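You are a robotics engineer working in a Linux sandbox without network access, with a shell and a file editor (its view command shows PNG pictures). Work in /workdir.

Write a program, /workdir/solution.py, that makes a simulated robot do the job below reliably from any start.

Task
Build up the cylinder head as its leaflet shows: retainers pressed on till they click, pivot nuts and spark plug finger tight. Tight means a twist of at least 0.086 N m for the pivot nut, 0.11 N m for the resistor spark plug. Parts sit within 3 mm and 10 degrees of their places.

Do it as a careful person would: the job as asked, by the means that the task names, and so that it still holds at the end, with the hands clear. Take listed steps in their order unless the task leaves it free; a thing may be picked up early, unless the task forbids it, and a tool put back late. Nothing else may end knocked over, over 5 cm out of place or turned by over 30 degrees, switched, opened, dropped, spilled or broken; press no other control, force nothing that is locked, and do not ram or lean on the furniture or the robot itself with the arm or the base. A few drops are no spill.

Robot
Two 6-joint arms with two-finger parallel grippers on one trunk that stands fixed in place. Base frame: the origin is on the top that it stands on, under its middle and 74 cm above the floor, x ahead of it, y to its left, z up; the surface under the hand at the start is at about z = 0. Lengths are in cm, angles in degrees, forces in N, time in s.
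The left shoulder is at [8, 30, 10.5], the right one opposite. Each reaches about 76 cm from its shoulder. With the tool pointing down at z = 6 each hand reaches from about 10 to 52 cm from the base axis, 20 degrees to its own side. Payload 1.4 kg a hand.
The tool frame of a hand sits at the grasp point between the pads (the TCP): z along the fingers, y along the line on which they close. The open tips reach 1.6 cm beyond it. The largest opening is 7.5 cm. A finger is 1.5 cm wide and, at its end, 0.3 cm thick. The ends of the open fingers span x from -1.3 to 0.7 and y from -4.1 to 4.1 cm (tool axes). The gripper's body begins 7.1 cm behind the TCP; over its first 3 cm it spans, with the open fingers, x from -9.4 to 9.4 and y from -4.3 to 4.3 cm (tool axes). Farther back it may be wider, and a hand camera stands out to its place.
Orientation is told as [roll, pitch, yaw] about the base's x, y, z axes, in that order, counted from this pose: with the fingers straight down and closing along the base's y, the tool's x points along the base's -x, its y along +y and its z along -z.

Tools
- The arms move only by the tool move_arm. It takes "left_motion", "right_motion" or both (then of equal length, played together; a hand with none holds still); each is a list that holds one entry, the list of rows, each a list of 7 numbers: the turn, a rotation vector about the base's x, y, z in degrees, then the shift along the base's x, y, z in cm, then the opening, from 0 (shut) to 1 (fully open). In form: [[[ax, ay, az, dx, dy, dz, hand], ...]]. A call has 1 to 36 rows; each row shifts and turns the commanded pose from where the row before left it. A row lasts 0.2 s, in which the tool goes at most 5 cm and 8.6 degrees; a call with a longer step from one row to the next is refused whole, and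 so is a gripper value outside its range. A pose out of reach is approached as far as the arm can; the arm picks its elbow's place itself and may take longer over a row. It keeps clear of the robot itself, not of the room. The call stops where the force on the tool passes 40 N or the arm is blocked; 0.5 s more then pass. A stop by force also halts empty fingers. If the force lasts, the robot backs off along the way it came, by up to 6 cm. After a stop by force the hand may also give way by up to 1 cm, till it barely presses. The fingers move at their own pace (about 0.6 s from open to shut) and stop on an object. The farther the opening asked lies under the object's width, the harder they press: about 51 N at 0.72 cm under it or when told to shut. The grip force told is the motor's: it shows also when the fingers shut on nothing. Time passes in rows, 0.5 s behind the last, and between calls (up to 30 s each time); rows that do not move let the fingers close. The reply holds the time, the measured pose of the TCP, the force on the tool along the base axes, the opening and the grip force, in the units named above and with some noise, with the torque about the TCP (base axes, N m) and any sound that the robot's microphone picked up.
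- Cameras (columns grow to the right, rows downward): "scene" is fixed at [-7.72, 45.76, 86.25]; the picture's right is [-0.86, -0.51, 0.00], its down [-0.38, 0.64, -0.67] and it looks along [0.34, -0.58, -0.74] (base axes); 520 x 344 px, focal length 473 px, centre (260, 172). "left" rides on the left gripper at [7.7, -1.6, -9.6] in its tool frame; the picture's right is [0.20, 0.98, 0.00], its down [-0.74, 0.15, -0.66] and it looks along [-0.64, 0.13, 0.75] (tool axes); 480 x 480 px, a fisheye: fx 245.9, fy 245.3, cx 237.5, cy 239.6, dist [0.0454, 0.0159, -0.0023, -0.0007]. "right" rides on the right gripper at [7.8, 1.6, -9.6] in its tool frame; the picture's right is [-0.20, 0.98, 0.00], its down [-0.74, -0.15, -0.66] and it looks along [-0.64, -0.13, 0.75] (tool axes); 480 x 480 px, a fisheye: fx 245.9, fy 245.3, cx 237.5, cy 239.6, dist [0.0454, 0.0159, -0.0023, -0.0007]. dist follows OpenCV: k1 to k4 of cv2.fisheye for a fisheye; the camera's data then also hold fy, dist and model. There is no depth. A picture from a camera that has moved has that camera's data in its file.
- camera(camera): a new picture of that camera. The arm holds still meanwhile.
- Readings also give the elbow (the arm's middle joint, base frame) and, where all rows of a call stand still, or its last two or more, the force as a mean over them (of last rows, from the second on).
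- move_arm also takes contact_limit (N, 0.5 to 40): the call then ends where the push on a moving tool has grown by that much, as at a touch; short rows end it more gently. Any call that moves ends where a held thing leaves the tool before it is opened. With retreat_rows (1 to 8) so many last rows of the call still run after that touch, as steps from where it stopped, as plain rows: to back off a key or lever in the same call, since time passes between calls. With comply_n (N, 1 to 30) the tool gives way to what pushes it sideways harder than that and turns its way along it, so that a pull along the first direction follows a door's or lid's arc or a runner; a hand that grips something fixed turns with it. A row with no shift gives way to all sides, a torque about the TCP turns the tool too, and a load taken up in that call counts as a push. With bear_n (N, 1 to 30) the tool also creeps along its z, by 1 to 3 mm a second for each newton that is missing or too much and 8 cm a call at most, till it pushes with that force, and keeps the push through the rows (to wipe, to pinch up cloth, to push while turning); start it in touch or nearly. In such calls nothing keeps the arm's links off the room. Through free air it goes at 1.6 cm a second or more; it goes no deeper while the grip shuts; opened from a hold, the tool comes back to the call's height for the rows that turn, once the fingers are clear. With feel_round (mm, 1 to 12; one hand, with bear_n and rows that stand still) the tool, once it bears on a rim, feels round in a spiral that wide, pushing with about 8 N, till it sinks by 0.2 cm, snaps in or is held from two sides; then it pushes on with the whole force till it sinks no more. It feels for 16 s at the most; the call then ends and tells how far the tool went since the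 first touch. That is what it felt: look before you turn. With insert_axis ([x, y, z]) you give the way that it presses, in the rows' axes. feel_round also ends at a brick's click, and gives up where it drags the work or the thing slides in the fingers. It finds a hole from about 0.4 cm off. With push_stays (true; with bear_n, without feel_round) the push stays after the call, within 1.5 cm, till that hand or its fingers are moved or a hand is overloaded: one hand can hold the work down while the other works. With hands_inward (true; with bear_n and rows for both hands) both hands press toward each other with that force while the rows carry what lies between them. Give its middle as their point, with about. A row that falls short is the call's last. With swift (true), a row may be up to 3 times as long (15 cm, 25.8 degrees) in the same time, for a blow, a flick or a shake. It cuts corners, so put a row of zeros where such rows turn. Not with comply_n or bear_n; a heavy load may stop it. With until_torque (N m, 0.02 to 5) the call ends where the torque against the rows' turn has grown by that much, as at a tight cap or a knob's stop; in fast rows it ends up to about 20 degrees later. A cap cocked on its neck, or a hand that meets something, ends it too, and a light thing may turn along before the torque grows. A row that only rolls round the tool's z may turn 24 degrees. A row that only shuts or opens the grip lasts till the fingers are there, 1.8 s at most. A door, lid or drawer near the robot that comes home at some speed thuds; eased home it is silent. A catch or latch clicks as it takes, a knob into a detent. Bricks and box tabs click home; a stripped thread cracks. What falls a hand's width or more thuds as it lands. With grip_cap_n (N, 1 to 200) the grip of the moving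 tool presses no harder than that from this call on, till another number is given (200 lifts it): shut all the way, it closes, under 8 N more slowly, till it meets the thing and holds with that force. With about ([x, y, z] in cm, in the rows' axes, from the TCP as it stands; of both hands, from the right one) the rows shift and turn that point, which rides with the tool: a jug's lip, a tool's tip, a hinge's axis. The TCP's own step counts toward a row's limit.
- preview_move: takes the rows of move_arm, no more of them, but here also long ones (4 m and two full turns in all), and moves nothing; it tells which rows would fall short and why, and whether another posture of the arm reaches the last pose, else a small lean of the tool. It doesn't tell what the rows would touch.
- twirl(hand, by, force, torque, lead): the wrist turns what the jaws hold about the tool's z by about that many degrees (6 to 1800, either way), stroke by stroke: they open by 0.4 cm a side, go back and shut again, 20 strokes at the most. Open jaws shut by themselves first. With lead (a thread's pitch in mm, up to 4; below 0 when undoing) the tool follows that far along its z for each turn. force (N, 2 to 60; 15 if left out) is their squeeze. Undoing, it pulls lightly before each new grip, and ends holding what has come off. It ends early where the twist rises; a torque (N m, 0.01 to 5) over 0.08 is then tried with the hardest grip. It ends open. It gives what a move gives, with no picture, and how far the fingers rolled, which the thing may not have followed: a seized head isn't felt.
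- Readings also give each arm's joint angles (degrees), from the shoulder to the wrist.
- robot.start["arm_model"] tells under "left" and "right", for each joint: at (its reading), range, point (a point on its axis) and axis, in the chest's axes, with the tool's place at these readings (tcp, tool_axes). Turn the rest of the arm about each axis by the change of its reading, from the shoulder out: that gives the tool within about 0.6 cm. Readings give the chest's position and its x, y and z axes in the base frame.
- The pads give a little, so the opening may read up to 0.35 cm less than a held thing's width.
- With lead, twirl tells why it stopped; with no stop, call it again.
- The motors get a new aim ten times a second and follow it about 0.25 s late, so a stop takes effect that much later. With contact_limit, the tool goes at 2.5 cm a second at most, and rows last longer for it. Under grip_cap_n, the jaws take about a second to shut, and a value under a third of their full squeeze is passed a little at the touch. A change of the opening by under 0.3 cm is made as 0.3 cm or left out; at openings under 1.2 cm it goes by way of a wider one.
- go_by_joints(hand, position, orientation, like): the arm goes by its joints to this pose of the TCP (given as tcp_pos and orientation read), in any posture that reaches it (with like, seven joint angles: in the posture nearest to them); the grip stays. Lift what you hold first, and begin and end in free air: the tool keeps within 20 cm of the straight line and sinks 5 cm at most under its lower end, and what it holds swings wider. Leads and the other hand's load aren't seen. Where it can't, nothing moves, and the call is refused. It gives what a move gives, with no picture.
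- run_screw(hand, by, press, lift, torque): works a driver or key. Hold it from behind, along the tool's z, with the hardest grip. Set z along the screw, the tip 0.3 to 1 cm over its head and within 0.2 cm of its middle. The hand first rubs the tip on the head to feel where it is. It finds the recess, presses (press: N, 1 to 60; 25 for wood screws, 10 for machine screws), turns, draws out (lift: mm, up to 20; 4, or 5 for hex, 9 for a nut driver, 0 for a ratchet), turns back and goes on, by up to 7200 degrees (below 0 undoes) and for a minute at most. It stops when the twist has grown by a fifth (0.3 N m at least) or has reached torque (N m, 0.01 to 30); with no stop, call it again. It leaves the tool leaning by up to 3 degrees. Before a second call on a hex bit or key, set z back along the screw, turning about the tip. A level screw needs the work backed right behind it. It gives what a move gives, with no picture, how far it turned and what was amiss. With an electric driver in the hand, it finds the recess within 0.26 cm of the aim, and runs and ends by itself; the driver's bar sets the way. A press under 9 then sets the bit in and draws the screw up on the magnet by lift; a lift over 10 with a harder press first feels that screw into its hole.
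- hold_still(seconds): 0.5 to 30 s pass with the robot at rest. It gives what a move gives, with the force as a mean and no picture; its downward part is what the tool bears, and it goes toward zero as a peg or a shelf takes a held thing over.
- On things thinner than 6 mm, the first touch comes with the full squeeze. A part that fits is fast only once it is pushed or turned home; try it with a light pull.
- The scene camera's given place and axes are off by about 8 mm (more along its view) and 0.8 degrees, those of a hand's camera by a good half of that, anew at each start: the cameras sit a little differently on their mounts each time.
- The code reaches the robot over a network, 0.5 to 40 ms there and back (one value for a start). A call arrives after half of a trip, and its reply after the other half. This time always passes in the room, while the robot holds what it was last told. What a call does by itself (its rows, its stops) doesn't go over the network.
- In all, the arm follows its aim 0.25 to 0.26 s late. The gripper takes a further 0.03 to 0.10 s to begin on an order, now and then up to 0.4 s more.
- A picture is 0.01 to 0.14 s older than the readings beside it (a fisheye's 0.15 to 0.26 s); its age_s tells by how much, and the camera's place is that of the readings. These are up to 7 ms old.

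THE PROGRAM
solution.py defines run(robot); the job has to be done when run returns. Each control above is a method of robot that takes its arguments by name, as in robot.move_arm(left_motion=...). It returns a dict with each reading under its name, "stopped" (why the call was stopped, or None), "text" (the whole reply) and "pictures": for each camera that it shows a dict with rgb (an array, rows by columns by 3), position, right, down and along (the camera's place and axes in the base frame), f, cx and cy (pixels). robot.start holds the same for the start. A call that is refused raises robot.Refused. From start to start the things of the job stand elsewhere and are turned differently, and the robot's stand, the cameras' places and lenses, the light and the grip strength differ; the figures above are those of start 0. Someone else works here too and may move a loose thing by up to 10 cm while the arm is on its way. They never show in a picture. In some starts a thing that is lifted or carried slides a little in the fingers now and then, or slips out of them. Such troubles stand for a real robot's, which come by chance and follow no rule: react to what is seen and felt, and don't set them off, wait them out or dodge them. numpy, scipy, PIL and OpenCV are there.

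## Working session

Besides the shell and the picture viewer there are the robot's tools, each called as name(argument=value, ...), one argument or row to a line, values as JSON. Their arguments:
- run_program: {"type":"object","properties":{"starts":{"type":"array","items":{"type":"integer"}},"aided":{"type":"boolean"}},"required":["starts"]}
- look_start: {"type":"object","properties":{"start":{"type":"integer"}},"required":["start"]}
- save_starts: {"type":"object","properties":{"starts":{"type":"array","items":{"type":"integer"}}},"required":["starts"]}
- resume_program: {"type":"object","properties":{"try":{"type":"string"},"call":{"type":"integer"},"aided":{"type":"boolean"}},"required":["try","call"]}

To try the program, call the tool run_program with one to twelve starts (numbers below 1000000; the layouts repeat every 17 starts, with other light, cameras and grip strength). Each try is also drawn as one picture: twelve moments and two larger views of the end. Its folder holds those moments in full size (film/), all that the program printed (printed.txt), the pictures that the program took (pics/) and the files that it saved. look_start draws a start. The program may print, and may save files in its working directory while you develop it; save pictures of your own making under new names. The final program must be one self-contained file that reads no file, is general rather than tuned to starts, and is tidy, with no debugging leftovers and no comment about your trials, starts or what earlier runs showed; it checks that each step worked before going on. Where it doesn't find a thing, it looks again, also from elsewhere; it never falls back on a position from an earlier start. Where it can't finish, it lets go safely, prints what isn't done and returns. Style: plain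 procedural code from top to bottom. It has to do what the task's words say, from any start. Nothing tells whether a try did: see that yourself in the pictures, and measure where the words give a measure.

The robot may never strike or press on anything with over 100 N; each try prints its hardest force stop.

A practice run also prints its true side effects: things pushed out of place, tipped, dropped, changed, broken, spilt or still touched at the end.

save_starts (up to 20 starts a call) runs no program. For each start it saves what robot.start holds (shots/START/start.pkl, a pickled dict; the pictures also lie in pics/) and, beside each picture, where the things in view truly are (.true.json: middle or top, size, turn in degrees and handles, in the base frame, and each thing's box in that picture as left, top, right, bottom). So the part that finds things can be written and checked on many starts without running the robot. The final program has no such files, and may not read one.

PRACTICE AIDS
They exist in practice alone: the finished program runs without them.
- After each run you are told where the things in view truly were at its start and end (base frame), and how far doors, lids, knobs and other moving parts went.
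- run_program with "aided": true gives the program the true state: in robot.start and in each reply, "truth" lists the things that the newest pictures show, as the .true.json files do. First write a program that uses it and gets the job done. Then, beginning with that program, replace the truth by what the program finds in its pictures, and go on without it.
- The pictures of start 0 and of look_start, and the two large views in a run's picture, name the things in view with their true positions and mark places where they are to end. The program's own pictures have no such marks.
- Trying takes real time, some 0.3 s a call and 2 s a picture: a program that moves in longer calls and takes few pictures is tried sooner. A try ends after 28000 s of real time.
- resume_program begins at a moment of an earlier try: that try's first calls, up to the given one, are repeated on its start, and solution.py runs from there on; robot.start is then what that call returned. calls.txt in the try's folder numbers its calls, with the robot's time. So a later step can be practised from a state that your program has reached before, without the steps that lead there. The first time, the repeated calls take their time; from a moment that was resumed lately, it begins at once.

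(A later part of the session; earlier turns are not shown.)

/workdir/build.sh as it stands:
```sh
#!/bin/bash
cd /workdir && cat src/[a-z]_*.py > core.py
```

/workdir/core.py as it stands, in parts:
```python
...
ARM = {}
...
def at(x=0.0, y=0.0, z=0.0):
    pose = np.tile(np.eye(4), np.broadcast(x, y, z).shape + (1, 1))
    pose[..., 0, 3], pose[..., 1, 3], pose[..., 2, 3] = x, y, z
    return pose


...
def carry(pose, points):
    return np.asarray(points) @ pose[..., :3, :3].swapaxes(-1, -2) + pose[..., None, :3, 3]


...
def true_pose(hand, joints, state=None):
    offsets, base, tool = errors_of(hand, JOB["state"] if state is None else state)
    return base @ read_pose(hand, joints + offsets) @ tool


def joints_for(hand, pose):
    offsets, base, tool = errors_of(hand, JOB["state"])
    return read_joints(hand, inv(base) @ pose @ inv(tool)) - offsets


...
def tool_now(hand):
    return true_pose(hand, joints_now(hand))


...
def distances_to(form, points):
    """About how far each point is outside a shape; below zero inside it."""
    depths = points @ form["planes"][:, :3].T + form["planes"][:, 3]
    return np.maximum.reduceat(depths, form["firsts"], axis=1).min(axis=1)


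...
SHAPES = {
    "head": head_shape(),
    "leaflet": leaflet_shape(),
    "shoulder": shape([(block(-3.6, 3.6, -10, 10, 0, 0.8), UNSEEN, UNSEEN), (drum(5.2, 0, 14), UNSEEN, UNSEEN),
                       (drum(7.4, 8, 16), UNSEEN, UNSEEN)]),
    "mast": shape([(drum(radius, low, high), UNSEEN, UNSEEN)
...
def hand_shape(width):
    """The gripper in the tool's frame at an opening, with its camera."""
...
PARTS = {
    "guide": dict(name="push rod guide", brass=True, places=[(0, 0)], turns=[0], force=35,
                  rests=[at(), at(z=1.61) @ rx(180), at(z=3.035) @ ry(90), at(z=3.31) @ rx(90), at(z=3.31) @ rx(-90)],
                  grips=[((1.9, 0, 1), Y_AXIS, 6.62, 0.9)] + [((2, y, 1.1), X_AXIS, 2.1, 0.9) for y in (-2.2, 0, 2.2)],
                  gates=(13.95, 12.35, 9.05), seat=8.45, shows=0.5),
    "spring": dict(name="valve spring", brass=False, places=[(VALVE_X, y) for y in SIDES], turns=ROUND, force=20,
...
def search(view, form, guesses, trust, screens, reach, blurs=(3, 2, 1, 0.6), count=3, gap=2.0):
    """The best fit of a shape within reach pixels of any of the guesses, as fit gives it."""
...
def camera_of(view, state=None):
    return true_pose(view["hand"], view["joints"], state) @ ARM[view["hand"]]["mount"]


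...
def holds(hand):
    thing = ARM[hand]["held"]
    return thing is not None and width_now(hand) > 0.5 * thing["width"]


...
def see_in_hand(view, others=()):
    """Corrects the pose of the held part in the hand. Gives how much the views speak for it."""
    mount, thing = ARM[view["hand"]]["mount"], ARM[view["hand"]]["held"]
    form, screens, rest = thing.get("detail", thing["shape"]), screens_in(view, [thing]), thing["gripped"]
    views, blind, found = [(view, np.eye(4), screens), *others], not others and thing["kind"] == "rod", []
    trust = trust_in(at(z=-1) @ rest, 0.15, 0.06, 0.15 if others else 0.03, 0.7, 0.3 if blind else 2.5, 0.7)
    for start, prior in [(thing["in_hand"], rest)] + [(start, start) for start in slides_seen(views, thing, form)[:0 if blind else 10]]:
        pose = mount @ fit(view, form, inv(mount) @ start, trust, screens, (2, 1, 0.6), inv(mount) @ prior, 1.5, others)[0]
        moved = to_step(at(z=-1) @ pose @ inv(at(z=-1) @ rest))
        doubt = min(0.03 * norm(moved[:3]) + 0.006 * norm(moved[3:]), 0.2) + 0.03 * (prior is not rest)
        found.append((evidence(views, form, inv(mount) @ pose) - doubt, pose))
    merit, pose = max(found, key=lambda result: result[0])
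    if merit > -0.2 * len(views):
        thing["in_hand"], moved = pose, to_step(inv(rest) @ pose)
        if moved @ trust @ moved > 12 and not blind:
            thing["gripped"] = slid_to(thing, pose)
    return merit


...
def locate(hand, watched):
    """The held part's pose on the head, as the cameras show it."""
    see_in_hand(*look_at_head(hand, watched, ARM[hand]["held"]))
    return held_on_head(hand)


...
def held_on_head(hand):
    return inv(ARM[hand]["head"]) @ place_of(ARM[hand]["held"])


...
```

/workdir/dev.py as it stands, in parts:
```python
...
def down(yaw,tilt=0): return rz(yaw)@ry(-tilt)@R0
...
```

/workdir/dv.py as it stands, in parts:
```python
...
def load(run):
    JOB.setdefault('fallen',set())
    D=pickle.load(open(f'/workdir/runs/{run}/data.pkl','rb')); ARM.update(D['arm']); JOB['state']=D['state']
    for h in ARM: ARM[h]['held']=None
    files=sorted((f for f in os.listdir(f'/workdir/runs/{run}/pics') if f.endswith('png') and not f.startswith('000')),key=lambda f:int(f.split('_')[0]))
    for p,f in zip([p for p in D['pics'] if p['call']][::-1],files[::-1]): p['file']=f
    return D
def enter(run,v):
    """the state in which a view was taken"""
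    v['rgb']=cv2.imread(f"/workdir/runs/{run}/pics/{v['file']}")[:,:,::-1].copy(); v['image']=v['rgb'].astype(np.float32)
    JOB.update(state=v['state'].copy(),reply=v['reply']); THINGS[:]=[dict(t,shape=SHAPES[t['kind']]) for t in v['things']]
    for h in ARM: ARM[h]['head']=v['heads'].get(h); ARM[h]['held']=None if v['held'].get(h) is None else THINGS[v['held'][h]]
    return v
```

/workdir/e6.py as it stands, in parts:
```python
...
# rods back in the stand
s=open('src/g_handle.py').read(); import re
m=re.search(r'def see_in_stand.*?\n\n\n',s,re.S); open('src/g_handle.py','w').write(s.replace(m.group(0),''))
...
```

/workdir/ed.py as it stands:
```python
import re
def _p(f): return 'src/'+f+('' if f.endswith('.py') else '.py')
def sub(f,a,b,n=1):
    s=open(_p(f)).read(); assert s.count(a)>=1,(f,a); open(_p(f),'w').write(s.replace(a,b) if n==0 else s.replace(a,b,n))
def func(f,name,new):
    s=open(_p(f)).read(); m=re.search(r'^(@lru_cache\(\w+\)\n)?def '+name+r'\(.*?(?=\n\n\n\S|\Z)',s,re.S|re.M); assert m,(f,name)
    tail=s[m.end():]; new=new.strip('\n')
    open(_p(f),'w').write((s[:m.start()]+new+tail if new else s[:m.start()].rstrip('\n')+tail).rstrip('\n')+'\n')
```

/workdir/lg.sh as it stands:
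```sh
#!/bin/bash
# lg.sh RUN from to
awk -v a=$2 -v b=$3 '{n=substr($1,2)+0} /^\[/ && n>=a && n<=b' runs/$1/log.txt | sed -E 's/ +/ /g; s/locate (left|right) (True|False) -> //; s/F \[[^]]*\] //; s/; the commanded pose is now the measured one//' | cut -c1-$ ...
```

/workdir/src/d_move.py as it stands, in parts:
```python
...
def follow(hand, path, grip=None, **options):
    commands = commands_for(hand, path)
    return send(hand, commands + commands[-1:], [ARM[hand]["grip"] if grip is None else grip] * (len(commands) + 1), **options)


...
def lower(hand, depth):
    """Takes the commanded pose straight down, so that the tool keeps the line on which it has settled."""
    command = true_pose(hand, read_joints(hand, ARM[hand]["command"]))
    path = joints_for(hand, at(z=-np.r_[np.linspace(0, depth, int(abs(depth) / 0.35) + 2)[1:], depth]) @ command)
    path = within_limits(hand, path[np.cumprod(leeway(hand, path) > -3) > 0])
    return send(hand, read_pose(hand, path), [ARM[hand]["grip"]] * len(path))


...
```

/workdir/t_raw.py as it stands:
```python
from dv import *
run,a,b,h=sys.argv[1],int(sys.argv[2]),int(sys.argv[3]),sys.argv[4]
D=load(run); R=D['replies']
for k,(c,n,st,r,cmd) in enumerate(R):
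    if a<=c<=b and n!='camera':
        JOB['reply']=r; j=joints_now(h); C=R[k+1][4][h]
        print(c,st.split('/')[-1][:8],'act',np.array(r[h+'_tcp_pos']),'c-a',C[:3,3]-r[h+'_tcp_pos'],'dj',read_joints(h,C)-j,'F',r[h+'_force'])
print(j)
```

```bash
cd /workdir; python3 - <<'E'
from ed import *
func('h_fit','wiggle','''
def wiggle(hand, seat, radius, lift):
    """Moves the held part to and fro across its seat's axis, in turning directions, while it sinks slowly from so far above."""
    tool, heights = tool_now(hand), np.arange(lift, -1, -0.012)
    shift = ARM[hand]["head"][:3, :2] @ (seat - held_on_head(hand))[:2, 3]
    strokes = np.arange(len(heights))[::-1] / 6
    follow(hand, joints_for(hand, at(*shift) @ at(*radius * np.sin(np.pi * strokes) * [np.cos(0.6 * strokes), np.sin(0.6 * strokes)], heights) @ tool))
''')
func('h_fit','pass_gates','''
def pass_gates(hand, seat, watched):
    """Lowers the aligned part past each height at which it may catch, wiggling it where it does. True once it is down."""
    part = PARTS[ARM[hand]["held"]["kind"]]
    for gate in part["gates"]:
        if not lower(hand, max(held_on_head(hand)[2, 3] - gate + 0.9, 0)):
            return False
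        for radius, lift in ((0.5 * ("tight" in part), -0.3), (0.6, 0.7), (0.85, 0.7)):
            if radius:
                wiggle(hand, seat, radius, lift)
            seen = locate(hand, watched)
            if not holds(hand) or norm((seen - seat)[:2, 3]) > 0.6 or norm(seen[:2, 2]) > 0.2:
                return False
            if seen[2, 3] < gate - (0.45 if "tight" in part and radius < 0.8 else 0.28):
                break
        else:
            return False
    return True
''')
E
cat > t_pinch.py <<'E'
from dv import *
import glob,collections
out=collections.defaultdict(list)
for run in sorted(glob.glob('runs/034_*')):
    run=run.split('/')[1]; D=load(run)
    for v in D['pics']:
        h=v['hand']
        if v['held'].get(h) is None or 'locate' not in v['tag']: continue
        t=v['things'][v['held'][h]]
        if v['width']<0.5*t['width']: continue
        f=[f for f in v['fits'] if f[0]==t['kind']]
        if not f: continue
        pose=v['mount']@f[-1][1]
        d=distances_to(hand_shape(round(v['width']+.1,1)),carry(pose,SHAPES[t['kind']]['dots'])).min()
        out[t['kind']].append((round(d,2),run[9:],v['call']))
for k,l in out.items(): l.sort(); print(k,len(l),l[len(l)//2][0],[(float(a),b,c) for a,b,c in l[-6:]])
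E
python3 t_pinch.py; ./lg.sh 034_start44 300 470 170 | grep -v see_on_table
```

```text
guide 109 0.04 [(0.06, '36', 160), (0.06, '36', 163), (0.06, '40', 69), (0.06, '40', 78), (0.06, '44', 91), (0.06, '44', 112)]
spring 169 -0.04 [(0.02, '39', 242), (0.02, '39', 249), (0.02, '40', 107), (0.02, '40', 118), (0.03, '30', 283), (0.03, '30', 290)]
retainer 172 -0.03 [(0.27, '40', 210), (0.41, '44', 426), (0.42, '44', 393), (0.43, '44', 319), (0.44, '44', 405), (0.49, '44', 336)]
rod 149 0.02 [(0.09, '44', 591), (0.1, '40', 365), (0.1, '44', 573), (0.1, '44', 579), (0.1, '44', 588), (0.11, '27', 367)]
rocker 151 0.04 [(0.09, '36', 568), (0.09, '41', 618), (0.09, '42', 560), (0.1, '36', 613), (0.1, '36', 621), (0.1, '41', 621)]
nut 121 -0.01 [(0.0, '43', 717), (-0.0, '44', 905), (-0.0, '45', 810), (0.0, '46', 1015), (0.06, '30', 927), (0.07, '30', 932)]
plug 78 0.05 [(0.08, '45', 984), (0.08, '45', 992), (0.08, '45', 1006), (0.09, '30', 1089), (0.09, '44', 1069), (0.09, '44', 1074)]
[302] watch right retainer left (-3,0,1.33,2.65) -> True 
[304] [-2.39 -2.38 13.68] tilt [ 0.39 -0.39] s 0.77 0.22 ih [ 0.01 -0.04 0.04 0.72] w 1.98 T[34.7, 3.7, 14.2] y-40.0 t2 z[13.7, 14.7] 
[308] [-2.4 -2.05 12.75] tilt [ 1.51 -0.32] s 0.76 0.18 ih [-0.05 -0.04 0.09 2.11] w 1.98 T[34.6, 4.0, 13.3] y-40.0 t2 z[12.8, 13.8] 
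[315] [-2.59 -1.93 12.78] tilt [-1.97 0.41] s 0.76 0.20 ih [ 0.05 0.01 0.03 -0.03] w 1.96 T[34.5, 4.1, 13.3] y-40.0 t2 z[12.8, 13.8] 
[320] [-1.4 -2.35 12. ] tilt [-1.44 0.41] s 0.77 0.22 ih [-0.79 0.04 1.16 -1.57] w 1.96 T[34.6, 3.9, 13.4] y-39.0 t2 z[12.9, 13.9] 
[327] [-3.53 -1.92 13.71] tilt [ 0.63 -0.27] s 0.78 0.11 ih [ 0.05 -0.01 0.02 -0.74] w 1.96 T[33.5, 4.1, 14.2] y-39.0 t3 z[13.7, 14.7] 
[334] [-2.54 -2.13 12.78] tilt [ 1.97 -0.82] s 0.76 0.21 ih [-0.05 -0.03 0.11 1.3 ] w 1.96 T[34.4, 3.9, 13.3] y-39.0 t2 z[12.8, 13.8] 
[337] [-1.46 -2.42 11.41] tilt [-9.5 2.88] s 0.78 0.22 ih [-0.66 0.05 1.09 -9.89] w 1.96 T[34.5, 3.8, 12.8] y-39.0 t1 z[12.3, 13.3] 
[337] pass_gates left [-2.5 -2.1 11.2] True -> False 
[338] insert left [-2.5 -2.1 11.2] -> False (4s)
[344] set_down left [34. 30. 0.] -> True 
[344] empty_hand left -> None 
[344] choose_move retainer (-2.50,-2.10) -> (5.30,left,{},None) at [32.31 15.76 0.45] lean 25 skew 0.0 w 2.2 (2s)
[344] choose_move retainer (-2.50,-2.10) -> (5.23,left,{},None) at [32.92 29.69 0.45] lean 20 skew 0.0 w 2.2 (5s)
[352] feel_table left retainer -> True 1.72 
[359] pick left retainer {} -> True w 2.07 T[33.6, 29.5, 3.9] y-22.0 t0 z[3.5, 4.4] 
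[363] watch right retainer left (-3,0,1.33,2.65) -> True 
[365] [-2.65 -2.42 13.73] tilt [ 0.44 -0.26] s 0.78 0.25 ih [0.05 0.01 0.05 0.4 ] w 2.07 T[34.4, 3.5, 14.2] y-8.0 t0 z[13.8, 14.7] 
[369] [-2.54 -2.23 12.73] tilt [ 1.61 -0.39] s 0.77 0.17 ih [ 0.04 -0.06 0.03 1.95] w 2.07 T[34.5, 3.8, 13.2] y-8.0 t0 z[12.8, 13.7] 
[376] [-2.41 -1.9 12.85] tilt [-2.91 1.32] s 0.77 0.20 ih [ 0.06 0.02 0.07 -1.29] w 2.07 T[34.6, 4.1, 13.4] y-8.0 t2 z[12.9, 13.9] 
[381] [-2.53 -2.13 12.89] tilt [ 2.52 -1.25] s 0.78 0.20 ih [ 0.01 -0.06 0.07 1.13] w 2.07 T[34.5, 3.9, 13.4] y-8.0 t2 z[12.9, 13.9] 
[383] [-2.53 -2.08 12.89] tilt [ 1.73 -0.85] s 0.78 0.17 ih [ 0.03 -0.01 0.06 0.26] w 2.07 T[34.5, 3.9, 13.4] y-8.0 t2 z[12.9, 13.9] 
[385] [-2.53 -2.13 12.88] tilt [ 2.32 -1.16] s 0.78 0.22 ih [ 0.01 -0.06 0.07 0.92] w 2.07 T[34.5, 3.9, 13.4] y-8.0 t2 z[12.9, 13.9] 
[388] [-2.48 -2.22 12.27] tilt [ 3.29 -0.7 ] s 0.77 0.17 ih [-0.03 -0.05 0.07 2.78] w 2.07 T[34.5, 3.8, 12.8] y-8.0 t1 z[12.3, 13.2] 
[391] [-2.57 -2.1 11.43] tilt [ 2.06 -1.3 ] s 0.76 0.07 ih [0.03 0.02 0. 0.9 ] w 2.07 T[34.5, 3.9, 11.9] y-8.0 t1 z[11.4, 12.4] 
[394] [-1.43 -2.41 10.43] tilt [ 1.95 -0.98] s 0.77 0.07 ih [-0.83 0.02 1.13 0.83] w 2.07 T[34.5, 3.9, 11.7] y-8.0 t1 z[11.2, 12.2] 
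[394] pass_gates left [-2.5 -2.1 11.2] True -> False 
[397] [-2.4 -2.31 14.68] tilt [ 1.66 -0.59] s 0.76 0.17 ih [ 0.03 -0.02 0.06 0.6 ] w 2.07 T[34.7, 3.7, 15.2] y-8.0 t1 z[14.7, 15.7] 
[403] [-2.53 -2.04 12.7 ] tilt [-0.06 -0.25] s 0.77 0.17 ih [ 0.08 -0.01 0.02 0.49] w 2.07 T[34.6, 3.9, 13.2] y-7.0 t1 z[12.7, 13.7] 
[406] [-1.37 -2.39 10.85] tilt [-0.17 -0.01] s 0.75 0.13 ih [-0.8 0.01 1.15 0.35] w 2.07 T[34.5, 3.9, 12.1] y-7.0 t1 z[11.6, 12.5] 
[406] pass_gates left [-2.5 -2.1 11.2] True -> False 
[409] [-2.4 -2.31 14.65] tilt [0.23 0.42] s 0.78 0.17 ih [0.04 0. 0.04 0.85] w 2.07 T[34.7, 3.7, 15.2] y-7.0 t1 z[14.7, 15.6] 
[414] [-2.48 -1.97 12.88] tilt [-0.9 0.06] s 0.77 0.19 ih [ 0.1 -0.01 -0. -0.07] w 2.07 T[34.6, 4.0, 13.4] y-7.0 t1 z[12.9, 13.8] 
[421] [-2.48 -2.12 12.85] tilt [ 1.16 -0.53] s 0.77 0.16 ih [ 0.06 -0.02 0.02 1.28] w 2.07 T[34.6, 3.9, 13.3] y-7.0 t0 z[12.9, 13.8] 
[424] [-2.47 -2.21 12.26] tilt [ 2.09 -0.34] s 0.75 0.15 ih [-0.02 -0.07 0.06 2.95] w 2.07 T[34.5, 3.9, 12.8] y-7.0 t0 z[12.3, 13.2] 
[427] [-1.46 -2.34 10.52] tilt [ 0.81 -0.7 ] s 0.76 0.04 ih [-0.79 0.02 1.12 0.75] w 2.07 T[34.5, 3.9, 11.8] y-7.0 t1 z[11.3, 12.2] 
[427] pass_gates left [-2.5 -2.1 11.2] True -> False 
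[428] insert left [-2.5 -2.1 11.2] -> False (7s)
[433] watch right retainer left (-3,0,1.33,2.65) -> True 
[435] [-3.05 -1.38 14.19] tilt [ 0.36 -0.62] s 0.75 0.16 ih [-0.01 0.03 0.08 1.07] w 2.07 T[34.0, 4.6, 14.7] y-51.0 t0 z[14.2, 15.2] 
[440] [-2.33 -1.82 13. ] tilt [ 0.85 -1.88] s 0.74 0.22 ih [ 0.01 -0. 0.02 3.23] w 2.07 T[34.7, 4.1, 13.5] y-51.0 t0 z[13.0, 13.9] 
[447] [-2.53 -2.16 13.08] tilt [-0.52 1.3 ] s 0.75 0.21 ih [0.02 0.03 0.04 1.99] w 2.07 T[34.5, 3.8, 13.6] y-52.0 t3 z[13.1, 14.1] 
[450] [-2.51 -2.13 12.27] tilt [-0.64 1.2 ] s 0.75 0.13 ih [-0. 0.04 0.07 2.7 ] w 2.07 T[34.5, 3.8, 12.8] y-52.0 t2 z[12.3, 13.3] 
[453] [-2.03 -2.88 10.68] tilt [-0.3 0.16] s 0.76 0.11 ih [-0.64 0.05 0.88 2.51] w 2.07 T[34.5, 3.9, 11.7] y-52.0 t1 z[11.2, 12.2] 
[453] pass_gates left [-2.5 -2.1 11.2] True -> False 
[456] [-2.47 -2.15 14.52] tilt [0.11 0.06] s 0.76 0.18 ih [0.03 0.02 0.03 2.8 ] w 2.07 T[34.6, 3.8, 15.0] y-51.0 t1 z[14.5, 15.5] 
[461] [-2.42 -2. 12.83] tilt [-0.24 0.28] s 0.75 0.17 ih [ 0.04 -0. 0.02 2.3 ] w 2.07 T[34.6, 3.9, 13.3] y-51.0 t1 z[12.8, 13.8] 
[468] [-2.44 -2.15 13.06] tilt [-0.23 -0.1 ] s 0.76 0.26 ih [-0.05 0.02 0.15 2.15] w 2.07 T[34.4, 3.7, 13.5] y-51.0 t0 z[13.0, 14.0] 
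```

```bash
cd /workdir; sed -i 's/l\[-6:\]/l[-12:]/; s/^for k,l in out.items(): l.sort();/for k,l in [("retainer",out["retainer"])]: l.sort();/' t_pinch.py; python3 t_pinch.py; ./lg.sh 034_start46 130 260 170 | head -60; grep -n "blocked" runs/034_start39/log.txt | cut -c1-300
```

```text
retainer 172 -0.03 [(0.06, '46', 589), (0.07, '46', 537), (0.08, '30', 338), (0.08, '46', 534), (0.17, '46', 607), (0.19, '44', 452), (0.27, '40', 210), (0.41, '44', 426), (0.42, '44', 393), (0.43, '44', 319), (0.44, '44', 405), (0.49, '44', 336)]
[132] [-0.01 -0.09 14.56] tilt [ 0.4 -0.12] s 0.77 0.26 ih [-0.05 -0.01 0.15 0.89] w 6.58 T[38.0, -14.1, 15.4] y-90.0 t0 z[14.6, 16.3] 
[135] [ 0.1 -0.05 12.96] tilt [-0.2 -0.07] s 0.77 0.24 ih [-0.02 -0.01 0.12 -0.1 ] w 6.58 T[38.1, -14.0, 13.9] y-90.0 t0 z[13.0, 14.7] 
[138] [ 0.1 -0.05 11.33] tilt [-0.12 0.27] s 0.75 0.16 ih [-0.05 -0.01 0.16 -0.14] w 6.58 T[38.1, -14.0, 12.3] y-90.0 t0 z[11.4, 13.1] 
[141] [-0.01 -0.07 8.42] tilt [-0.98 -0.04] s 0.73 0.07 ih [-0.01 -0.02 0.08 -0.61] w 6.58 T[38.0, -14.1, 9.3] y-90.0 t0 z[8.5, 10.2] 
[141] pass_gates right [0. 0. 8.45] True -> True 
[145] see_seated right guide True -> 0.78 T[38.0, -14.1, 9.3] y-90.0 t0 z[8.5, 10.2] 
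[145] seated right guide True True -> True 
[145] insert right [0. 0. 8.45] -> True (5s)
[145] choose_move spring (-2.50,-2.10) -> (4.71,right,{},None) at [19.36 -9.86 1.5 ] lean 15 skew 0.0 w 2.1 
[145] choose_move spring (-2.50,-2.10) -> (5.26,right,{},None) at [47.26 7.09 1.5 ] lean 25 skew 0.0 w 2.1 
[148] see_on_table right spring 25 -> True 0.67 [19.26 -9.64 1.5 ] 
[150] see_on_table right spring 8 -> True 0.69 [19.25 -9.63 1.5 ] 
[154] feel_table right spring -> True 2.97 
[155] see_on_table right spring 5 -> True 0.68 [19.39 -9.7 1.53] 
[160] pick right spring {} -> True w 2.03 T[19.0, -9.7, 5.4] y116.0 t1 z[3.8, 6.9] (4s)
[164] watch left spring right (-3,0,2.70,5.40) -> True 
[166] [-2.37 -2.53 13.87] tilt [-2. 0.56] s 0.78 0.12 ih [ 0.07 0. -0.04 -2.09] w 2.03 T[34.5, -16.5, 15.3] y55.0 t0 z[13.8, 16.9] 
[171] [-2.44 -2.1 12.79] tilt [-0.6 -0.24] s 0.78 0.13 ih [ 0.08 0.01 -0.05 -2.57] w 2.03 T[34.5, -16.1, 14.3] y55.0 t2 z[12.7, 15.8] 
[174] [-2.4 -2.11 11.47] tilt [-0.4 -0.18] s 0.78 0.06 ih [ 0.05 0. 0. -2.66] w 2.03 T[34.5, -16.1, 13.0] y56.0 t2 z[11.4, 14.6] 
[177] [-2.26 -2.21 8.33] tilt [-0.72 -0.05] s 0.78 0.02 ih [-0.06 -0.04 0.18 -2.47] w 2.03 T[34.5, -16.2, 10.0] y55.0 t2 z[8.5, 11.6] 
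[177] pass_gates right [-2.5 -2.1 8.45] True -> True (2s)
[181] see_seated right spring True -> 0.62 T[34.5, -16.1, 10.0] y55.0 t0 z[8.5, 11.5] 
[181] seated right spring True True -> True 
[181] insert right [-2.5 -2.1 8.45] -> True (6s)
[181] choose_move spring (-2.50,2.10) -> (5.26,right,{},None) at [47.26 7.09 1.5 ] lean 25 skew 0.0 w 2.1 
[184] see_on_table right spring 25 -> True 0.67 [47.23 7. 1.5 ] 
[186] see_on_table right spring 8 -> True 0.68 [47.5 7.03 1.5 ] 
[190] feel_table right spring -> False 2.30 
[191] pick right spring {} -> False w 3.34 T[46.8, 9.5, 1.1] y167.0 t90 z[-0.2, 2.3] (2s)
[191] choose_move spring (-2.50,2.10) -> (5.62,right,{},None) at [47.5 7.03 1.5 ] lean 30 skew 0.0 w 2.1 
[193] see_on_table right spring 25 -> True 0.36 [47.16 8.74 1.5 ] 
[195] see_on_table right spring 8 -> False 0.36 [47.16 8.74 1.5 ] T[46.8, 9.5, 1.1] y167.0 t90 z[-0.2, 2.3] 
[196] pick right spring {} -> False w 3.34 T[46.8, 9.5, 1.1] y167.0 t90 z[-0.2, 2.3] (2s)
[231] travel left [21.44 48.38 24. ] -> False NO WAY (2s)
137:[391]  ! move_arm press ['stopped in row 4 (left hand): the arm was blocked (hand on something outside); the commanded pose is now the measured one']
```

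```bash
cd /workdir; python3 - <<'E'
from ed import *
sub('g_handle','''        doubt = min(0.03 * norm(moved[:3]) + 0.006 * norm(moved[3:]), 0.2) + 0.03 * (prior is not rest)
''','''        untouched = distances_to(hand_shape(round(view["width"] + 0.1, 1)), carry(pose, thing["shape"]["dots"])).min() > 0.15
        doubt = min(0.03 * norm(moved[:3]) + 0.006 * norm(moved[3:]), 0.2) + 0.03 * (prior is not rest) + untouched
''')
E
./build.sh; cat show.py; python3 - <<'E'
from dv import *
D=load('034_start46')
for i,v in enumerate(D['pics']):
    if 181<v['call']<200: print(i,v['call'],v['tag'],[ (t['centre'],t['tilt']) for t in v['truth'] if 'valve spring'==t['name']])
E
python3 t_raw.py 034_start46 182 191 right
```

```text
"""show.py RUN calls cols [crop radius] -> v/a.png ; calls: python expr of call numbers, or a:b"""
from dv import *
run=sys.argv[1]; D=load(run); P=D['pics']; a=sys.argv[2]; cols=int(sys.argv[3]); R=int(sys.argv[4]) if len(sys.argv)>4 else 0
P=[p for p in P if int(a.split(':')[0])<=p['call']<=int(a.split(':')[1])] if ':' in a else [p for p in P if p['call'] in list(eval(a+','))]
I=[]; S=400 if cols>3 else 480
for v in P:
    enter(run,v); im=v['rgb'][:,:,::-1]; k=4 if R else 2; im=cv2.resize(im,None,fx=k,fy=k,interpolation=cv2.INTER_CUBIC); c=np.array([240,300.])
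    for kind,pose,score in v['fits']:
        if kind=='hand' or kind=='coil' and score<max(f[2] for f in v['fits'] if f[0]=='coil'): continue
        kind=kind.replace('coil','spring')
        e=edge_points(v,SHAPES[kind],pose,[],2.5 if R else 3)
        if not os.environ.get('BARE'):
            for p in e['pixels']: cv2.circle(im,tuple(((p+.5)*k-.5).round().astype(int).tolist()),1,(0,255,0) if kind=='head' else (0,0,255),-1)
        if len(e['pixels']): c=e['pixels'].mean(0)
    if R:
        c=c.clip(R,480-R).astype(int); im=im[(c[1]-R)*k:(c[1]+R)*k,(c[0]-R)*k:(c[0]+R)*k]
    im=cv2.resize(im,(S,S),interpolation=cv2.INTER_AREA)
    cv2.putText(im,f"{v['call']} {v['hand'][0]} {v['tag']} "+' '.join(f'{s:.2f}' for _,_,s in v['fits'][-3:]),(3,S-6),0,.45,(0,255,255),1); I.append(im)
I+=[0*I[0]]*(-len(I)%cols)
cv2.imwrite('/workdir/v/a.png',np.vstack([np.hstack(I[k:k+cols]) for k in range(0,len(I),cols)]))
72 184 pick/reach_for [([46.6, 7.3, 1.5], 0), ([34.5, -16.1, 10.0], 0)]
73 186 pick/reach_for [([46.6, 7.3, 1.5], 0), ([34.5, -16.1, 10.0], 0)]
74 193 pick/reach_for [([46.8, 9.5, 1.1], 90), ([34.5, -16.1, 10.0], 0)]
75 195 pick/reach_for [([46.8, 9.5, 1.1], 90), ([34.5, -16.1, 10.0], 0)]
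76 198 survey/next_view [([46.8, 9.5, 1.1], 90), ([34.5, -16.1, 10.0], 0)]
182 travel act [ 34.6  -16.44  16.04] c-a [-0.03  0.04 -0.14] dj [ 0.25  0.4  -0.16  0.25 -0.34  0.11] F [-1.7, 0.3, -0.5]
183 travel act [46.7   7.27  6.85] c-a [-0.04  0.29 -0.68] dj [ 0.16  0.75  0.1  -0.61  0.43 -0.51] F [-2.3, -2.1, -1.0]
185 reach_fo act [46.4   6.78  4.19] c-a [0.41 0.06 1.16] dj [-0.35 -0.61 -1.17  0.29  0.49 -0.47] F [1.3, -0.1, -0.4]
187 settle act [47.11  6.68  4.73] c-a [ 0.21 -0.07  0.61] dj [-0.08 -1.54  1.78 -1.32 -0.28 -0.4 ] F [-0.3, -0.6, -1.0]
188 settle act [46.83  6.8   4.9 ] c-a [0.35 0.03 0.75] dj [ 0.01 -1.    0.49 -0.85 -0.65 -0.45] F [2.6, 1.9, -0.5]
189 settle act [47.04  6.78  5.15] c-a [0.2  0.13 0.6 ] dj [ 0.09 -0.85  0.5  -0.79 -0.38 -0.21] F [-2.0, -1.4, -0.2]
190 feel_tab act [48.26  8.2   3.71] c-a [-1.02 -1.28 -2.43] dj [-0.03  1.45  1.4   2.1  -0.8  -0.27] F [3.6, 3.2, 4.6]
191 rise act [48.23  8.15  6.48] c-a [ 0.15 -0.12 -0.46] dj [-0.01  0.84 -0.69  0.33 -0.57 -0.26] F [-3.4, -2.4, -0.8]
[41.34 55.42 25.5  68.96  3.69 -4.12]
```

```bash
cd /workdir; rm -f v/a.png; python3 show.py 034_start46 184,186,193 3 70; python3 - <<'E'
from dv import *
import re,glob
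# error of the table estimate against the truth at the last look before feel_table, and what feel_table found
D=load('034_start46')
for v in D['pics']:
    if v['call'] in (184,186):
        enter('034_start46',v); print(camera_of(v)[:3,3], true_pose('right',v['joints'])[:3,3])
L=[float(re.search(r'-> True (\S+)',l).group(1)) for f in glob.glob('runs/034_*/log.txt') for l in open(f) if 'feel_table' in l and '-> True' in l]
print(len(L))
E
grep -h "feel_table.*False" runs/03[124]_*/log.txt | cut -c1-100 | wc -l; grep "feel_table.*False" runs/034_*/log.txt | cut -c1-100
```

```text
[37.81  0.4  12.91] [46.97  7.08  6.96]
[37.64  0.06 10.58] [46.68  6.58  4.29]
144
14
runs/034_start30/log.txt:[668]   feel_table left rocker -> False 3.55 
runs/034_start30/log.txt:[862]   feel_table left nut -> False 1.09 
runs/034_start30/log.txt:[872]   feel_table right nut -> False 0.99 
runs/034_start30/log.txt:[1056]   feel_table right plug -> False 1.86 
runs/034_start30/log.txt:[1064]   feel_table right plug -> False 2.08 
runs/034_start44/log.txt:[240]   feel_table left spring -> False 1.01 
runs/034_start46/log.txt:[190]   feel_table right spring -> False 2.30 
```

View /workdir/v/a.png

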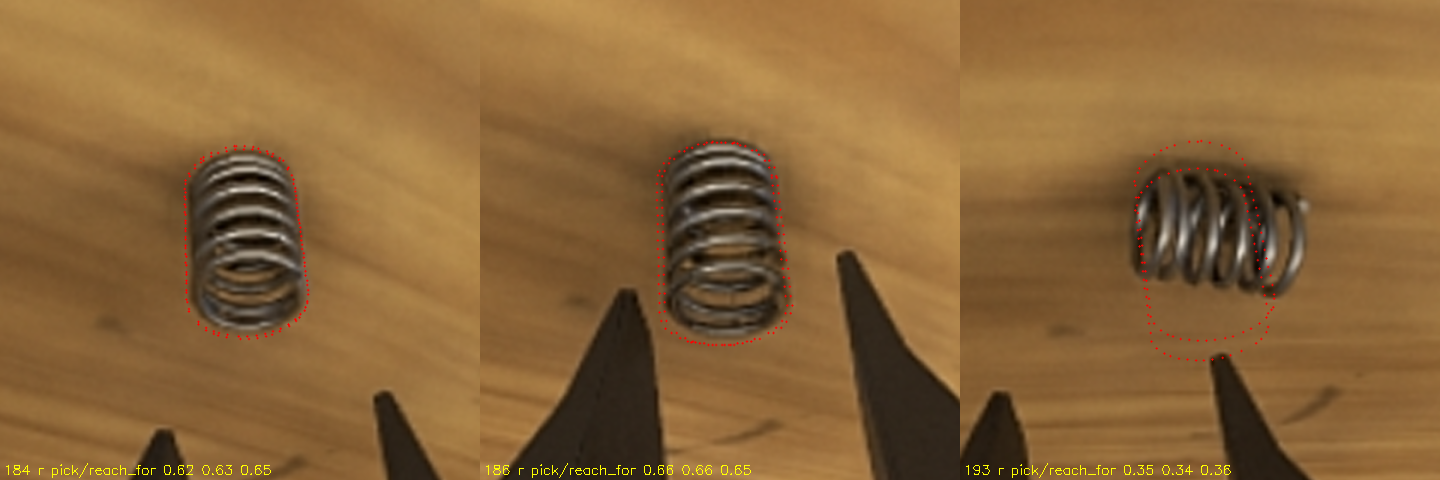

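```bash
cd /workdir; python3 t_raw.py 034_start44 235 242 left; ./lg.sh 034_start44 234 262 150 | head -14; echo; ./lg.sh 034_start30 855 890 150| head -20; python3 t_raw.py 034_start30 856 863 left;  ./lg.sh 034_start30 1048 1085 150| head -22; python3 t_raw.py 034_start30 1050 1057 right
```

```text
235 travel act [34.73  3.27 16.25] c-a [-0.17  0.09 -0.  ] dj [ 0.07  0.38 -0.61  0.97 -0.37  0.2 ] F [-1.6, 1.7, -0.6]
236 travel act [22.85  4.86  6.78] c-a [ 0.03  0.28 -0.31] dj [-0.03  0.05  0.65 -0.29  0.64 -0.04] F [-0.6, 0.8, 0.8]
238 reach_fo act [23.63  5.29  5.55] c-a [ 0.22  0.34 -0.3 ] dj [ 0.55  0.29  0.36 -0.28  0.16  0.72] F [0.3, -1.1, 1.1]
240 feel_tab act [23.84  5.02  3.13] c-a [-0.03  0.52 -2.12] dj [ 1.05  2.08  2.78 -3.76 -1.06  0.56] F [-7.1, -0.4, 15.6]
241 rise act [23.97  5.03  6.77] c-a [0.03 0.01 0.75] dj [ 0.3  -1.15 -0.46  0.66 -0.48  0.22] F [-0.6, 0.1, -0.8]
242 travel act [22.08 48.38 24.43] c-a [-0.24  0.03  0.3 ] dj [ 0.62 -0.33 -0.43  0.35 -0.49  1.03] F [-0.1, -0.1, -1.3]
[ 48.57 -14.57  76.57  91.5    0.71  -1.02]
[234] see_seated left spring True -> 0.56 T[34.5, 3.9, 10.0] y103.0 t0 z[8.5, 11.5] 
[234] seated left spring True True -> True 
[234] insert left [-2.5 -2.1 8.45] -> True (32s)
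[234] choose_move spring (-2.50,2.10) -> (4.86,left,{},None) at [23. 5.96 1.5 ] lean 20 skew 0.0 w 2.1 
[237] see_on_table left spring 25 -> True 0.60 [23.74 6.22 1.5 ] 
[239] see_on_table left spring 8 -> True 0.59 [23.74 6.32 1.5 ] 
[240] feel_table left spring -> False 1.01 
[241] pick left spring {} -> False w 3.29 T[23.7, 5.9, 1.5] y129.0 t0 z[0.0, 3.0] (2s)
[241] choose_move spring (-2.50,2.10) -> (5.54,right,{},None) at [23.74 6.32 1.5 ] lean 30 skew 0.0 w 2.1 
[244] see_on_table right spring 25 -> True 0.65 [23. 5.99 1.5 ] 
[246] see_on_table right spring 8 -> True 0.67 [23.27 6. 1.5 ] 
[250] feel_table right spring -> True 2.07 
[251] see_on_table right spring 5 -> True 0.63 [23.32 5.84 1.47] 
[255] pick right spring {} -> True w 2.0 T[23.7, 5.4, 4.6] y128.0 t1 z[3.1, 6.1] (4s)

[856] screw left nut 15 10 120 -> True 
[857] see_seated left nut False -> 0.73 T[27.0, 3.9, 13.9] y-163.0 t0 z[12.8, 15.1] 
[857] seated left nut False True -> True 
[857] tighten nut -> True 
[857] choose_move nut (0,2.10) -> (11.26,left,{},[42.59 40.98 0.75]) at [ 9.29 16.46 0.75] lean 5 skew 0.0 w 1.73 
[859] see_on_table left nut 25 -> True 0.63 [ 9.57 16.57 0.75] 
[861] see_on_table left nut 8 -> True 0.64 [ 9.61 16.68 0.75] 
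[862] feel_table left nut -> False 1.09 
[863] pick left nut {} -> False w 2.94 T[11.6, 16.4, 0.8] y71.0 t90 z[0.0, 1.5] 
[863] choose_move nut (0,2.10) -> (12.18,right,{},[ 32.59 -38.98 0.75]) at [ 9.61 16.68 0.75] lean 5 skew 0.0 w 1.73 
[867] see_on_table right nut 25 -> True 0.70 [ 9.27 16.51 0.75] 
[869] see_on_table right nut 8 -> True 0.70 [ 9.28 16.5 0.75] 
[872] feel_table right nut -> False 0.99 
[873] pick right nut {} -> False w 2.91 T[11.6, 16.4, 0.8] y71.0 t90 z[0.0, 1.5] 
[873] choose_move nut (0,2.10) -> (12.42,left,{},[42.59 40.98 0.75]) at [ 9.28 16.5 0.75] lean 20 skew 0.0 w 1.73 
[876] see_on_table left nut 25 -> True 0.64 [ 9.65 16.55 0.75] 
[878] see_on_table left nut 8 -> True 0.61 [ 9.67 16.63 0.75] 
[880] feel_table left nut -> True 1.92 
[881] see_on_table left nut 5 -> True 0.67 [ 9.52 16.65 0.87] 
[886] pick left nut {} -> True w 1.62 T[11.6, 16.5, 4.2] y71.0 t90 z[3.5, 5.0] (3s)
856 rise act [26.12  2.36 18.61] c-a [-0.01 -0.02 -0.08] dj [-0.07 -0.23  0.5  -0.47  0.07 -0.05] F [-2.8, 1.8, -3.3]
858 travel act [10.71 14.14  6.14] c-a [-0.26 -0.07 -0.21] dj [-0.37 -0.65  0.91 -0.86 -0.53 -0.1 ] F [-0.7, -0.2, -0.6]
860 reach_fo act [11.06 14.39  4.81] c-a [-0.19 -0.09 -0.36] dj [-0.12  0.06  0.87 -1.08 -0.57 -0.13] F [-0.5, 0.2, 1.0]
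862 feel_tab act [11.01 14.37  3.21] c-a [-0.18 -0.16 -2.26] dj [-0.25  2.64  3.97 -6.4  -0.46 -0.59] F [-7.1, 10.8, 26.2]
863 rise act [11.06 14.39  6.15] c-a [-0.03 -0.12  0.27] dj [ 0.29 -0.95 -0.01 -0.01 -0.57  0.02] F [-0.2, -0.1, -1.4]
[-63.61 -24.66 123.77  72.67   2.37 -44.47]
[1048] ! move_arm pick/travel ['the right forearm leant on something, up to 7 N']
[1049] see_on_table right plug 25 -> True 0.72 [ 16.18 -15.25 0.97] 
[1050] ! move_arm pick/reach_for ['the right forearm leant on something, up to 15 N']
[1051] see_on_table right plug 8 -> True 0.70 [ 16.17 -15.19 0.97] 
[1052] ! move_arm pick/reach_for/settle ['the right forearm leant on something, up to 10 N']
[1053] ! move_arm pick/reach_for/settle ['the right forearm leant on something, up to 11 N']
[1054] ! move_arm pick/reach_for/settle ['the right forearm leant on something, up to 13 N']
[1055] ! move_arm pick/reach_for/settle ['the right forearm leant on something, up to 14 N']
[1056] ! move_arm pick/reach_for/feel_table ['the right forearm leant on something, up to 33 N', 'hardest press of base, trunk or arm so far: 33 N']
[1056] feel_table right plug -> False 1.86 
[1057] ! move_arm pick/rise ['the right forearm leant on something, up to 33 N', 'hardest press of base, trunk or arm so far: 33 N']
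[1057] pick right plug {} -> False w 3.33 T[16.9, -15.4, 0.9] y175.0 t91 z[-0.1, 2.0] 
[1057] choose_move plug (-7.20,0) -> (9.39,right,{},None) at [ 16.17 -15.19 0.97] lean 35 skew 0.0 w 2.17 
[1058] ! move_arm pick/travel ['hardest press of base, trunk or arm so far: 33 N']
[1059] see_on_table right plug 25 -> True 0.70 [ 16.29 -15.28 0.97] 
[1060] ! move_arm pick/reach_for ['the right forearm leant on something, up to 13 N', 'hardest press of base, trunk or arm so far: 33 N']
[1061] see_on_table right plug 8 -> True 0.70 [ 16.29 -15.31 0.97] 
[1062] ! move_arm pick/reach_for/settle ['the right forearm leant on something, up to 12 N', 'hardest press of base, trunk or arm so far: 33 N']
[1063] ! move_arm pick/reach_for/settle ['the right forearm leant on something, up to 16 N', 'hardest press of base, trunk or arm so far: 33 N']
[1064] ! move_arm pick/reach_for/feel_table ['the right forearm leant on something, up to 33 N', 'hardest press of base, trunk or arm so far: 33 N']
[1064] feel_table right plug -> False 2.08 
[1065] ! move_arm pick/rise ['the right forearm leant on something, up to 32 N', 'hardest press of base, trunk or arm so far: 33 N']
1050 reach_fo act [ 16.63 -16.17   4.97] c-a [-0.38  0.11 -1.24] dj [ 2.33  2.04  1.38 -2.27 -0.98 -0.3 ] F [1.6, -2.1, 2.9]
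1052 settle act [ 16.16 -15.71   4.43] c-a [ 0.24 -0.42 -0.7 ] dj [-0.2   1.02  1.17 -1.38 -1.11 -0.13] F [-1.5, -0.2, 2.3]
1053 settle act [ 16.13 -15.58   4.38] c-a [ 0.34 -0.63 -0.97] dj [-0.69  1.3   1.66 -1.93 -1.13 -0.5 ] F [-1.9, 1.3, 1.9]
1054 settle act [ 16.23 -15.66   4.4 ] c-a [ 0.3  -0.67 -1.16] dj [-0.81  1.55  1.86 -2.3  -0.97 -0.32] F [-1.4, 0.5, 3.6]
1055 settle act [ 16.19 -15.62   4.25] c-a [ 0.34 -0.79 -1.19] dj [-0.97  1.88  1.85 -2.16 -1.16 -0.16] F [-2.6, 1.1, 3.2]
1056 feel_tab act [ 16.28 -15.56   3.35] c-a [ 0.23 -0.8  -3.88] dj [-0.91  6.7   2.99 -7.01 -0.89 -0.11] F [-3.2, -1.8, 8.8]
1057 rise act [ 16.56 -15.67   5.07] c-a [0.04 0.19 0.53] dj [ 0.52 -1.16 -0.39  0.55 -0.43  0.01] F [0.0, 1.2, -0.9]
[ 66.43  19.85  98.94  91.91  -9.94 -14.46]
```

```bash
cd /workdir; awk '{n=substr($1,2)+0} /^\[/{p=(n>=196&&n<=500)} p' runs/034_start46/log.txt | grep -E "spring|survey" | grep -v "choose_move" | sed -E 's/ +/ /g' | cut -c1-150 | head -40; ./lg.sh 034_start39 372 412 200; python3 t_raw.py 034_start39 378 410 left
```

```text
[196] pick right spring {} -> False F [-1.6, -1.2, -0.9] w 3.34 T[46.8, 9.5, 1.1] y167.0 t90 z[-0.2, 2.3] (2s)
[319] survey (spring) [47.16 8.74 1.5 ] -> None 
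[388] survey (spring) [ 37.37 -14.5 0. ] -> None 
 spring [47.62 9.87 1.5 ] 1.34 T[46.8, 9.5, 1.1] y167.0 t90 z[-0.2, 2.3] (31s)
[390] see_on_table left spring 25 -> False 0.29 [47.62 9.87 1.5 ] T[46.8, 9.5, 1.1] y167.0 t90 z[-0.2, 2.3] 
[391] pick left spring {} -> False F [0.6, 0.5, 0.6] w 3.3 T[46.8, 9.5, 1.1] y167.0 t90 z[-0.2, 2.3] 
[465] survey (spring) [47.62 9.87 1.5 ] -> None 
 spring [47.28 9.26 1.1 ] 1.31 T[46.8, 9.5, 1.1] y167.0 t90 z[-0.2, 2.3] (53s)
[467] see_on_table left spring 25 -> True 0.65 [47.14 9.3 1.1 ] 
[469] see_on_table left spring 8 -> True 0.63 [47.02 9.16 1.1 ] 
[472] feel_table left spring -> True 1.47 
[473] see_on_table left spring 5 -> True 0.57 [47.37 9.21 1.78] 
[478] pick left spring {} -> True F [1.4, 0.5, -1.3] w 2.0 T[47.0, 9.3, 4.1] y165.0 t90 z[2.8, 5.4] (2s)
[482] watch right spring left (-3,0,2.70,5.40) -> True 
[375] see_seated left retainer True -> 0.76 T[34.5, -1.9, 11.7] y17.0 t0 z[11.2, 12.1] 
[375] seated left retainer True True -> True 
[375] insert left [-2.5 2.1 11.2] -> True (3s)
[391] ! move_arm press ['stopped in row 4 (left hand): the arm was blocked (hand on something outside)']
[406] ! move_arm press ['heard: snap']
[408] press left (-2.50,2.10) -> True 
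[408] choose_move rod (2.00,-2.10) -> (5.39,right,{},None) at [ 41.43 -24.65 6.15] lean 25 skew 0.0 w 0.6 
[408] choose_move rod (2.00,-2.10) -> (5.39,right,{},None) at [ 41.48 -20.25 6.15] lean 25 skew 0.0 w 0.6 
[411] see_on_table right rod 25 -> True 0.66 [ 41.65 -24.5 6.15] 
379 settle act [34.63 -0.91 14.59] c-a [-0.09 -0.2   0.13] dj [ 0.07 -0.62  0.78 -0.99 -0.77 -0.38] F [0.6, -1.3, 1.0]
380 settle act [34.89 -1.03 14.73] c-a [-0.13 -0.05 -0.01] dj [ 0.14 -0.78  1.28 -1.09 -0.76 -0.2 ] F [1.6, -1.1, 1.1]
381 settle act [34.9  -0.81 14.4 ] c-a [-0.14 -0.2   0.26] dj [ 0.06 -0.78  0.74 -0.88 -0.91 -0.28] F [2.2, -0.8, 1.1]
382 settle act [35.56 -0.27 15.15] c-a [-0.8  -0.77 -0.4 ] dj [-0.72 -0.1   1.13 -1.01 -1.74 -0.99] F [3.6, 1.3, 3.9]
383 settle act [35.55 -0.27 15.16] c-a [-1.13 -1.06 -0.68] dj [-0.93 -0.21  1.99 -1.74 -2.71 -1.12] F [3.2, 1.8, 5.0]
384 press act [35.55 -0.3  15.06] c-a [-1.13 -1.06 -1.78] dj [-0.97  1.25  2.11 -1.69 -2.6  -1.09] F [1.0, 2.5, 8.9]
385 press act [35.55 -0.27 14.98] c-a [-1.84 -0.26 -3.39] dj [-0.83  2.87  2.76  0.38 -2.8  -0.94] F [1.6, 3.0, 11.3]
386 press act [35.55 -0.24 14.93] c-a [-2.6   0.59 -4.91] dj [-0.82  4.29  3.78  2.08 -2.63 -1.01] F [1.1, 2.9, 15.1]
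387 press act [35.51 -0.2  14.83] c-a [-3.37  1.47 -6.27] dj [-0.75  5.95  4.35  4.14 -2.57 -1.02] F [-2.9, 5.1, 17.4]
388 press act [35.4  -0.12 14.29] c-a [-4.11  2.36 -7.07] dj [-0.65  6.75  5.35  5.5  -2.51 -1.01] F [-0.8, 4.5, 20.8]
389 press act [35.34  0.01 14.12] c-a [-4.93  3.23 -8.11] dj [-0.68  8.16  6.18  7.1  -2.33 -1.06] F [-1.0, 5.4, 25.5]
390 press act [35.34  0.02 14.06] c-a [-5.84  4.25 -9.14] dj [-0.58  9.38  7.51  8.54 -2.35 -1.07] F [-2.1, 6.1, 27.8]
391 press act [35.72 -0.16 15.03] c-a [ 0. -0.  0.] dj [-0.  0. -0.  0.  0. -0.] F [0.3, 0.1, 3.8]
392 press act [35.53 -0.28 14.97] c-a [-1.11 -1.08 -1.69] dj [-0.64  1.87  0.95 -0.65 -3.46 -0.93] F [-0.7, 4.1, 9.6]
393 press act [34.44 -0.56 16.14] c-a [ 0.2  -0.58  0.84] dj [ 0.08  0.15 -1.85  0.06 -0.96 -0.68] F [-1.5, 1.6, -0.6]
394 travel act [34.44 -0.58 16.15] c-a [ 0.2  -0.56  0.83] dj [ 0.1   0.11 -1.76  0.02 -0.96 -0.66] F [-0.9, 2.1, -1.6]
395 travel act [34.34 -0.59 14.36] c-a [ 0.33 -0.21  1.11] dj [-0.9   0.24 -2.49  1.32  2.81 -0.96] F [0.3, 0.6, -0.2]
396 press act [34.51 -0.73 13.78] c-a [ 0.28 -0.28  0.94] dj [-0.96 -0.3  -1.2   0.16  2.68 -0.74] F [1.4, -1.8, 4.1]
398 settle act [34.46 -0.78 13.78] c-a [-0.06 -0.42  0.88] dj [-0.95 -0.33 -1.21  0.49  1.52 -1.02] F [1.8, -0.4, 1.4]
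399 settle act [34.87 -0.19 14.01] c-a [-0.26 -1.14  1.3 ] dj [-1.52 -0.01 -2.54  0.7   0.86 -1.03] F [3.1, 0.8, 0.7]
400 settle act [34.4  -1.11 14.03] c-a [ 0.06 -0.52  1.41] dj [-1.02 -0.57 -1.88  0.57  1.78 -0.77] F [1.4, -1.4, 1.6]
401 settle act [34.44 -0.91 14.61] c-a [ 0.13 -0.57  0.99] dj [-0.99 -0.65 -0.75 -0.61  1.8  -0.81] F [0.6, -0.5, -0.3]
402 settle act [34.59 -1.02 14.32] c-a [ 0.12 -0.49  1.26] dj [-0.89 -0.66 -1.39  0.07  1.65 -0.71] F [1.5, -1.0, 0.9]
403 press act [34.61 -1.12 13.72] c-a [ 0.1  -0.42  0.67] dj [-0.83 -0.61 -0.15 -0.77  1.61 -0.64] F [2.4, -1.1, 4.0]
404 press act [34.55 -1.08 13.64] c-a [-0.56  0.04 -0.95] dj [-0.83  1.82 -0.82  2.05  0.78 -0.78] F [1.2, -1.2, 7.3]
405 press act [34.56 -1.04 13.54] c-a [-1.35  0.56 -2.46] dj [-0.9   3.05  0.35  3.17 -0.12 -0.74] F [0.7, 0.1, 9.4]
406 press act [34.54 -0.97 13.37] c-a [-2.14  1.11 -3.8 ] dj [-0.85  4.26  1.38  4.31 -1.26 -0.75] F [-1.6, 2.6, 12.8]
407 press act [34.58 -1.07 13.61] c-a [ 0.13 -0.47  0.78] dj [-0.8   0.47 -2.11  0.98  1.52 -0.68] F [-0.3, 1.4, 1.9]
408 press act [34.54 -0.45 16.03] c-a [ 0.38 -0.34  0.94] dj [-0.5   1.35 -3.9   2.07  1.57 -0.22] F [-2.6, 2.0, -2.7]
409 travel act [20.87 47.96 22.31] c-a [-0.01 -0.76  1.01] dj [-1.27 -2.01 -0.69  0.77  0.42 -1.14] F [1.0, -0.1, 1.0]
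410 travel act [20.86 47.96 22.3 ] c-a [-0.   -0.76  1.02] dj [-1.29 -2.08 -0.65  0.69  0.43 -1.16] F [0.3, 0.8, 1.1]
[ 51.03 -12.2   78.5   94.39  -0.71  -0.54]
```

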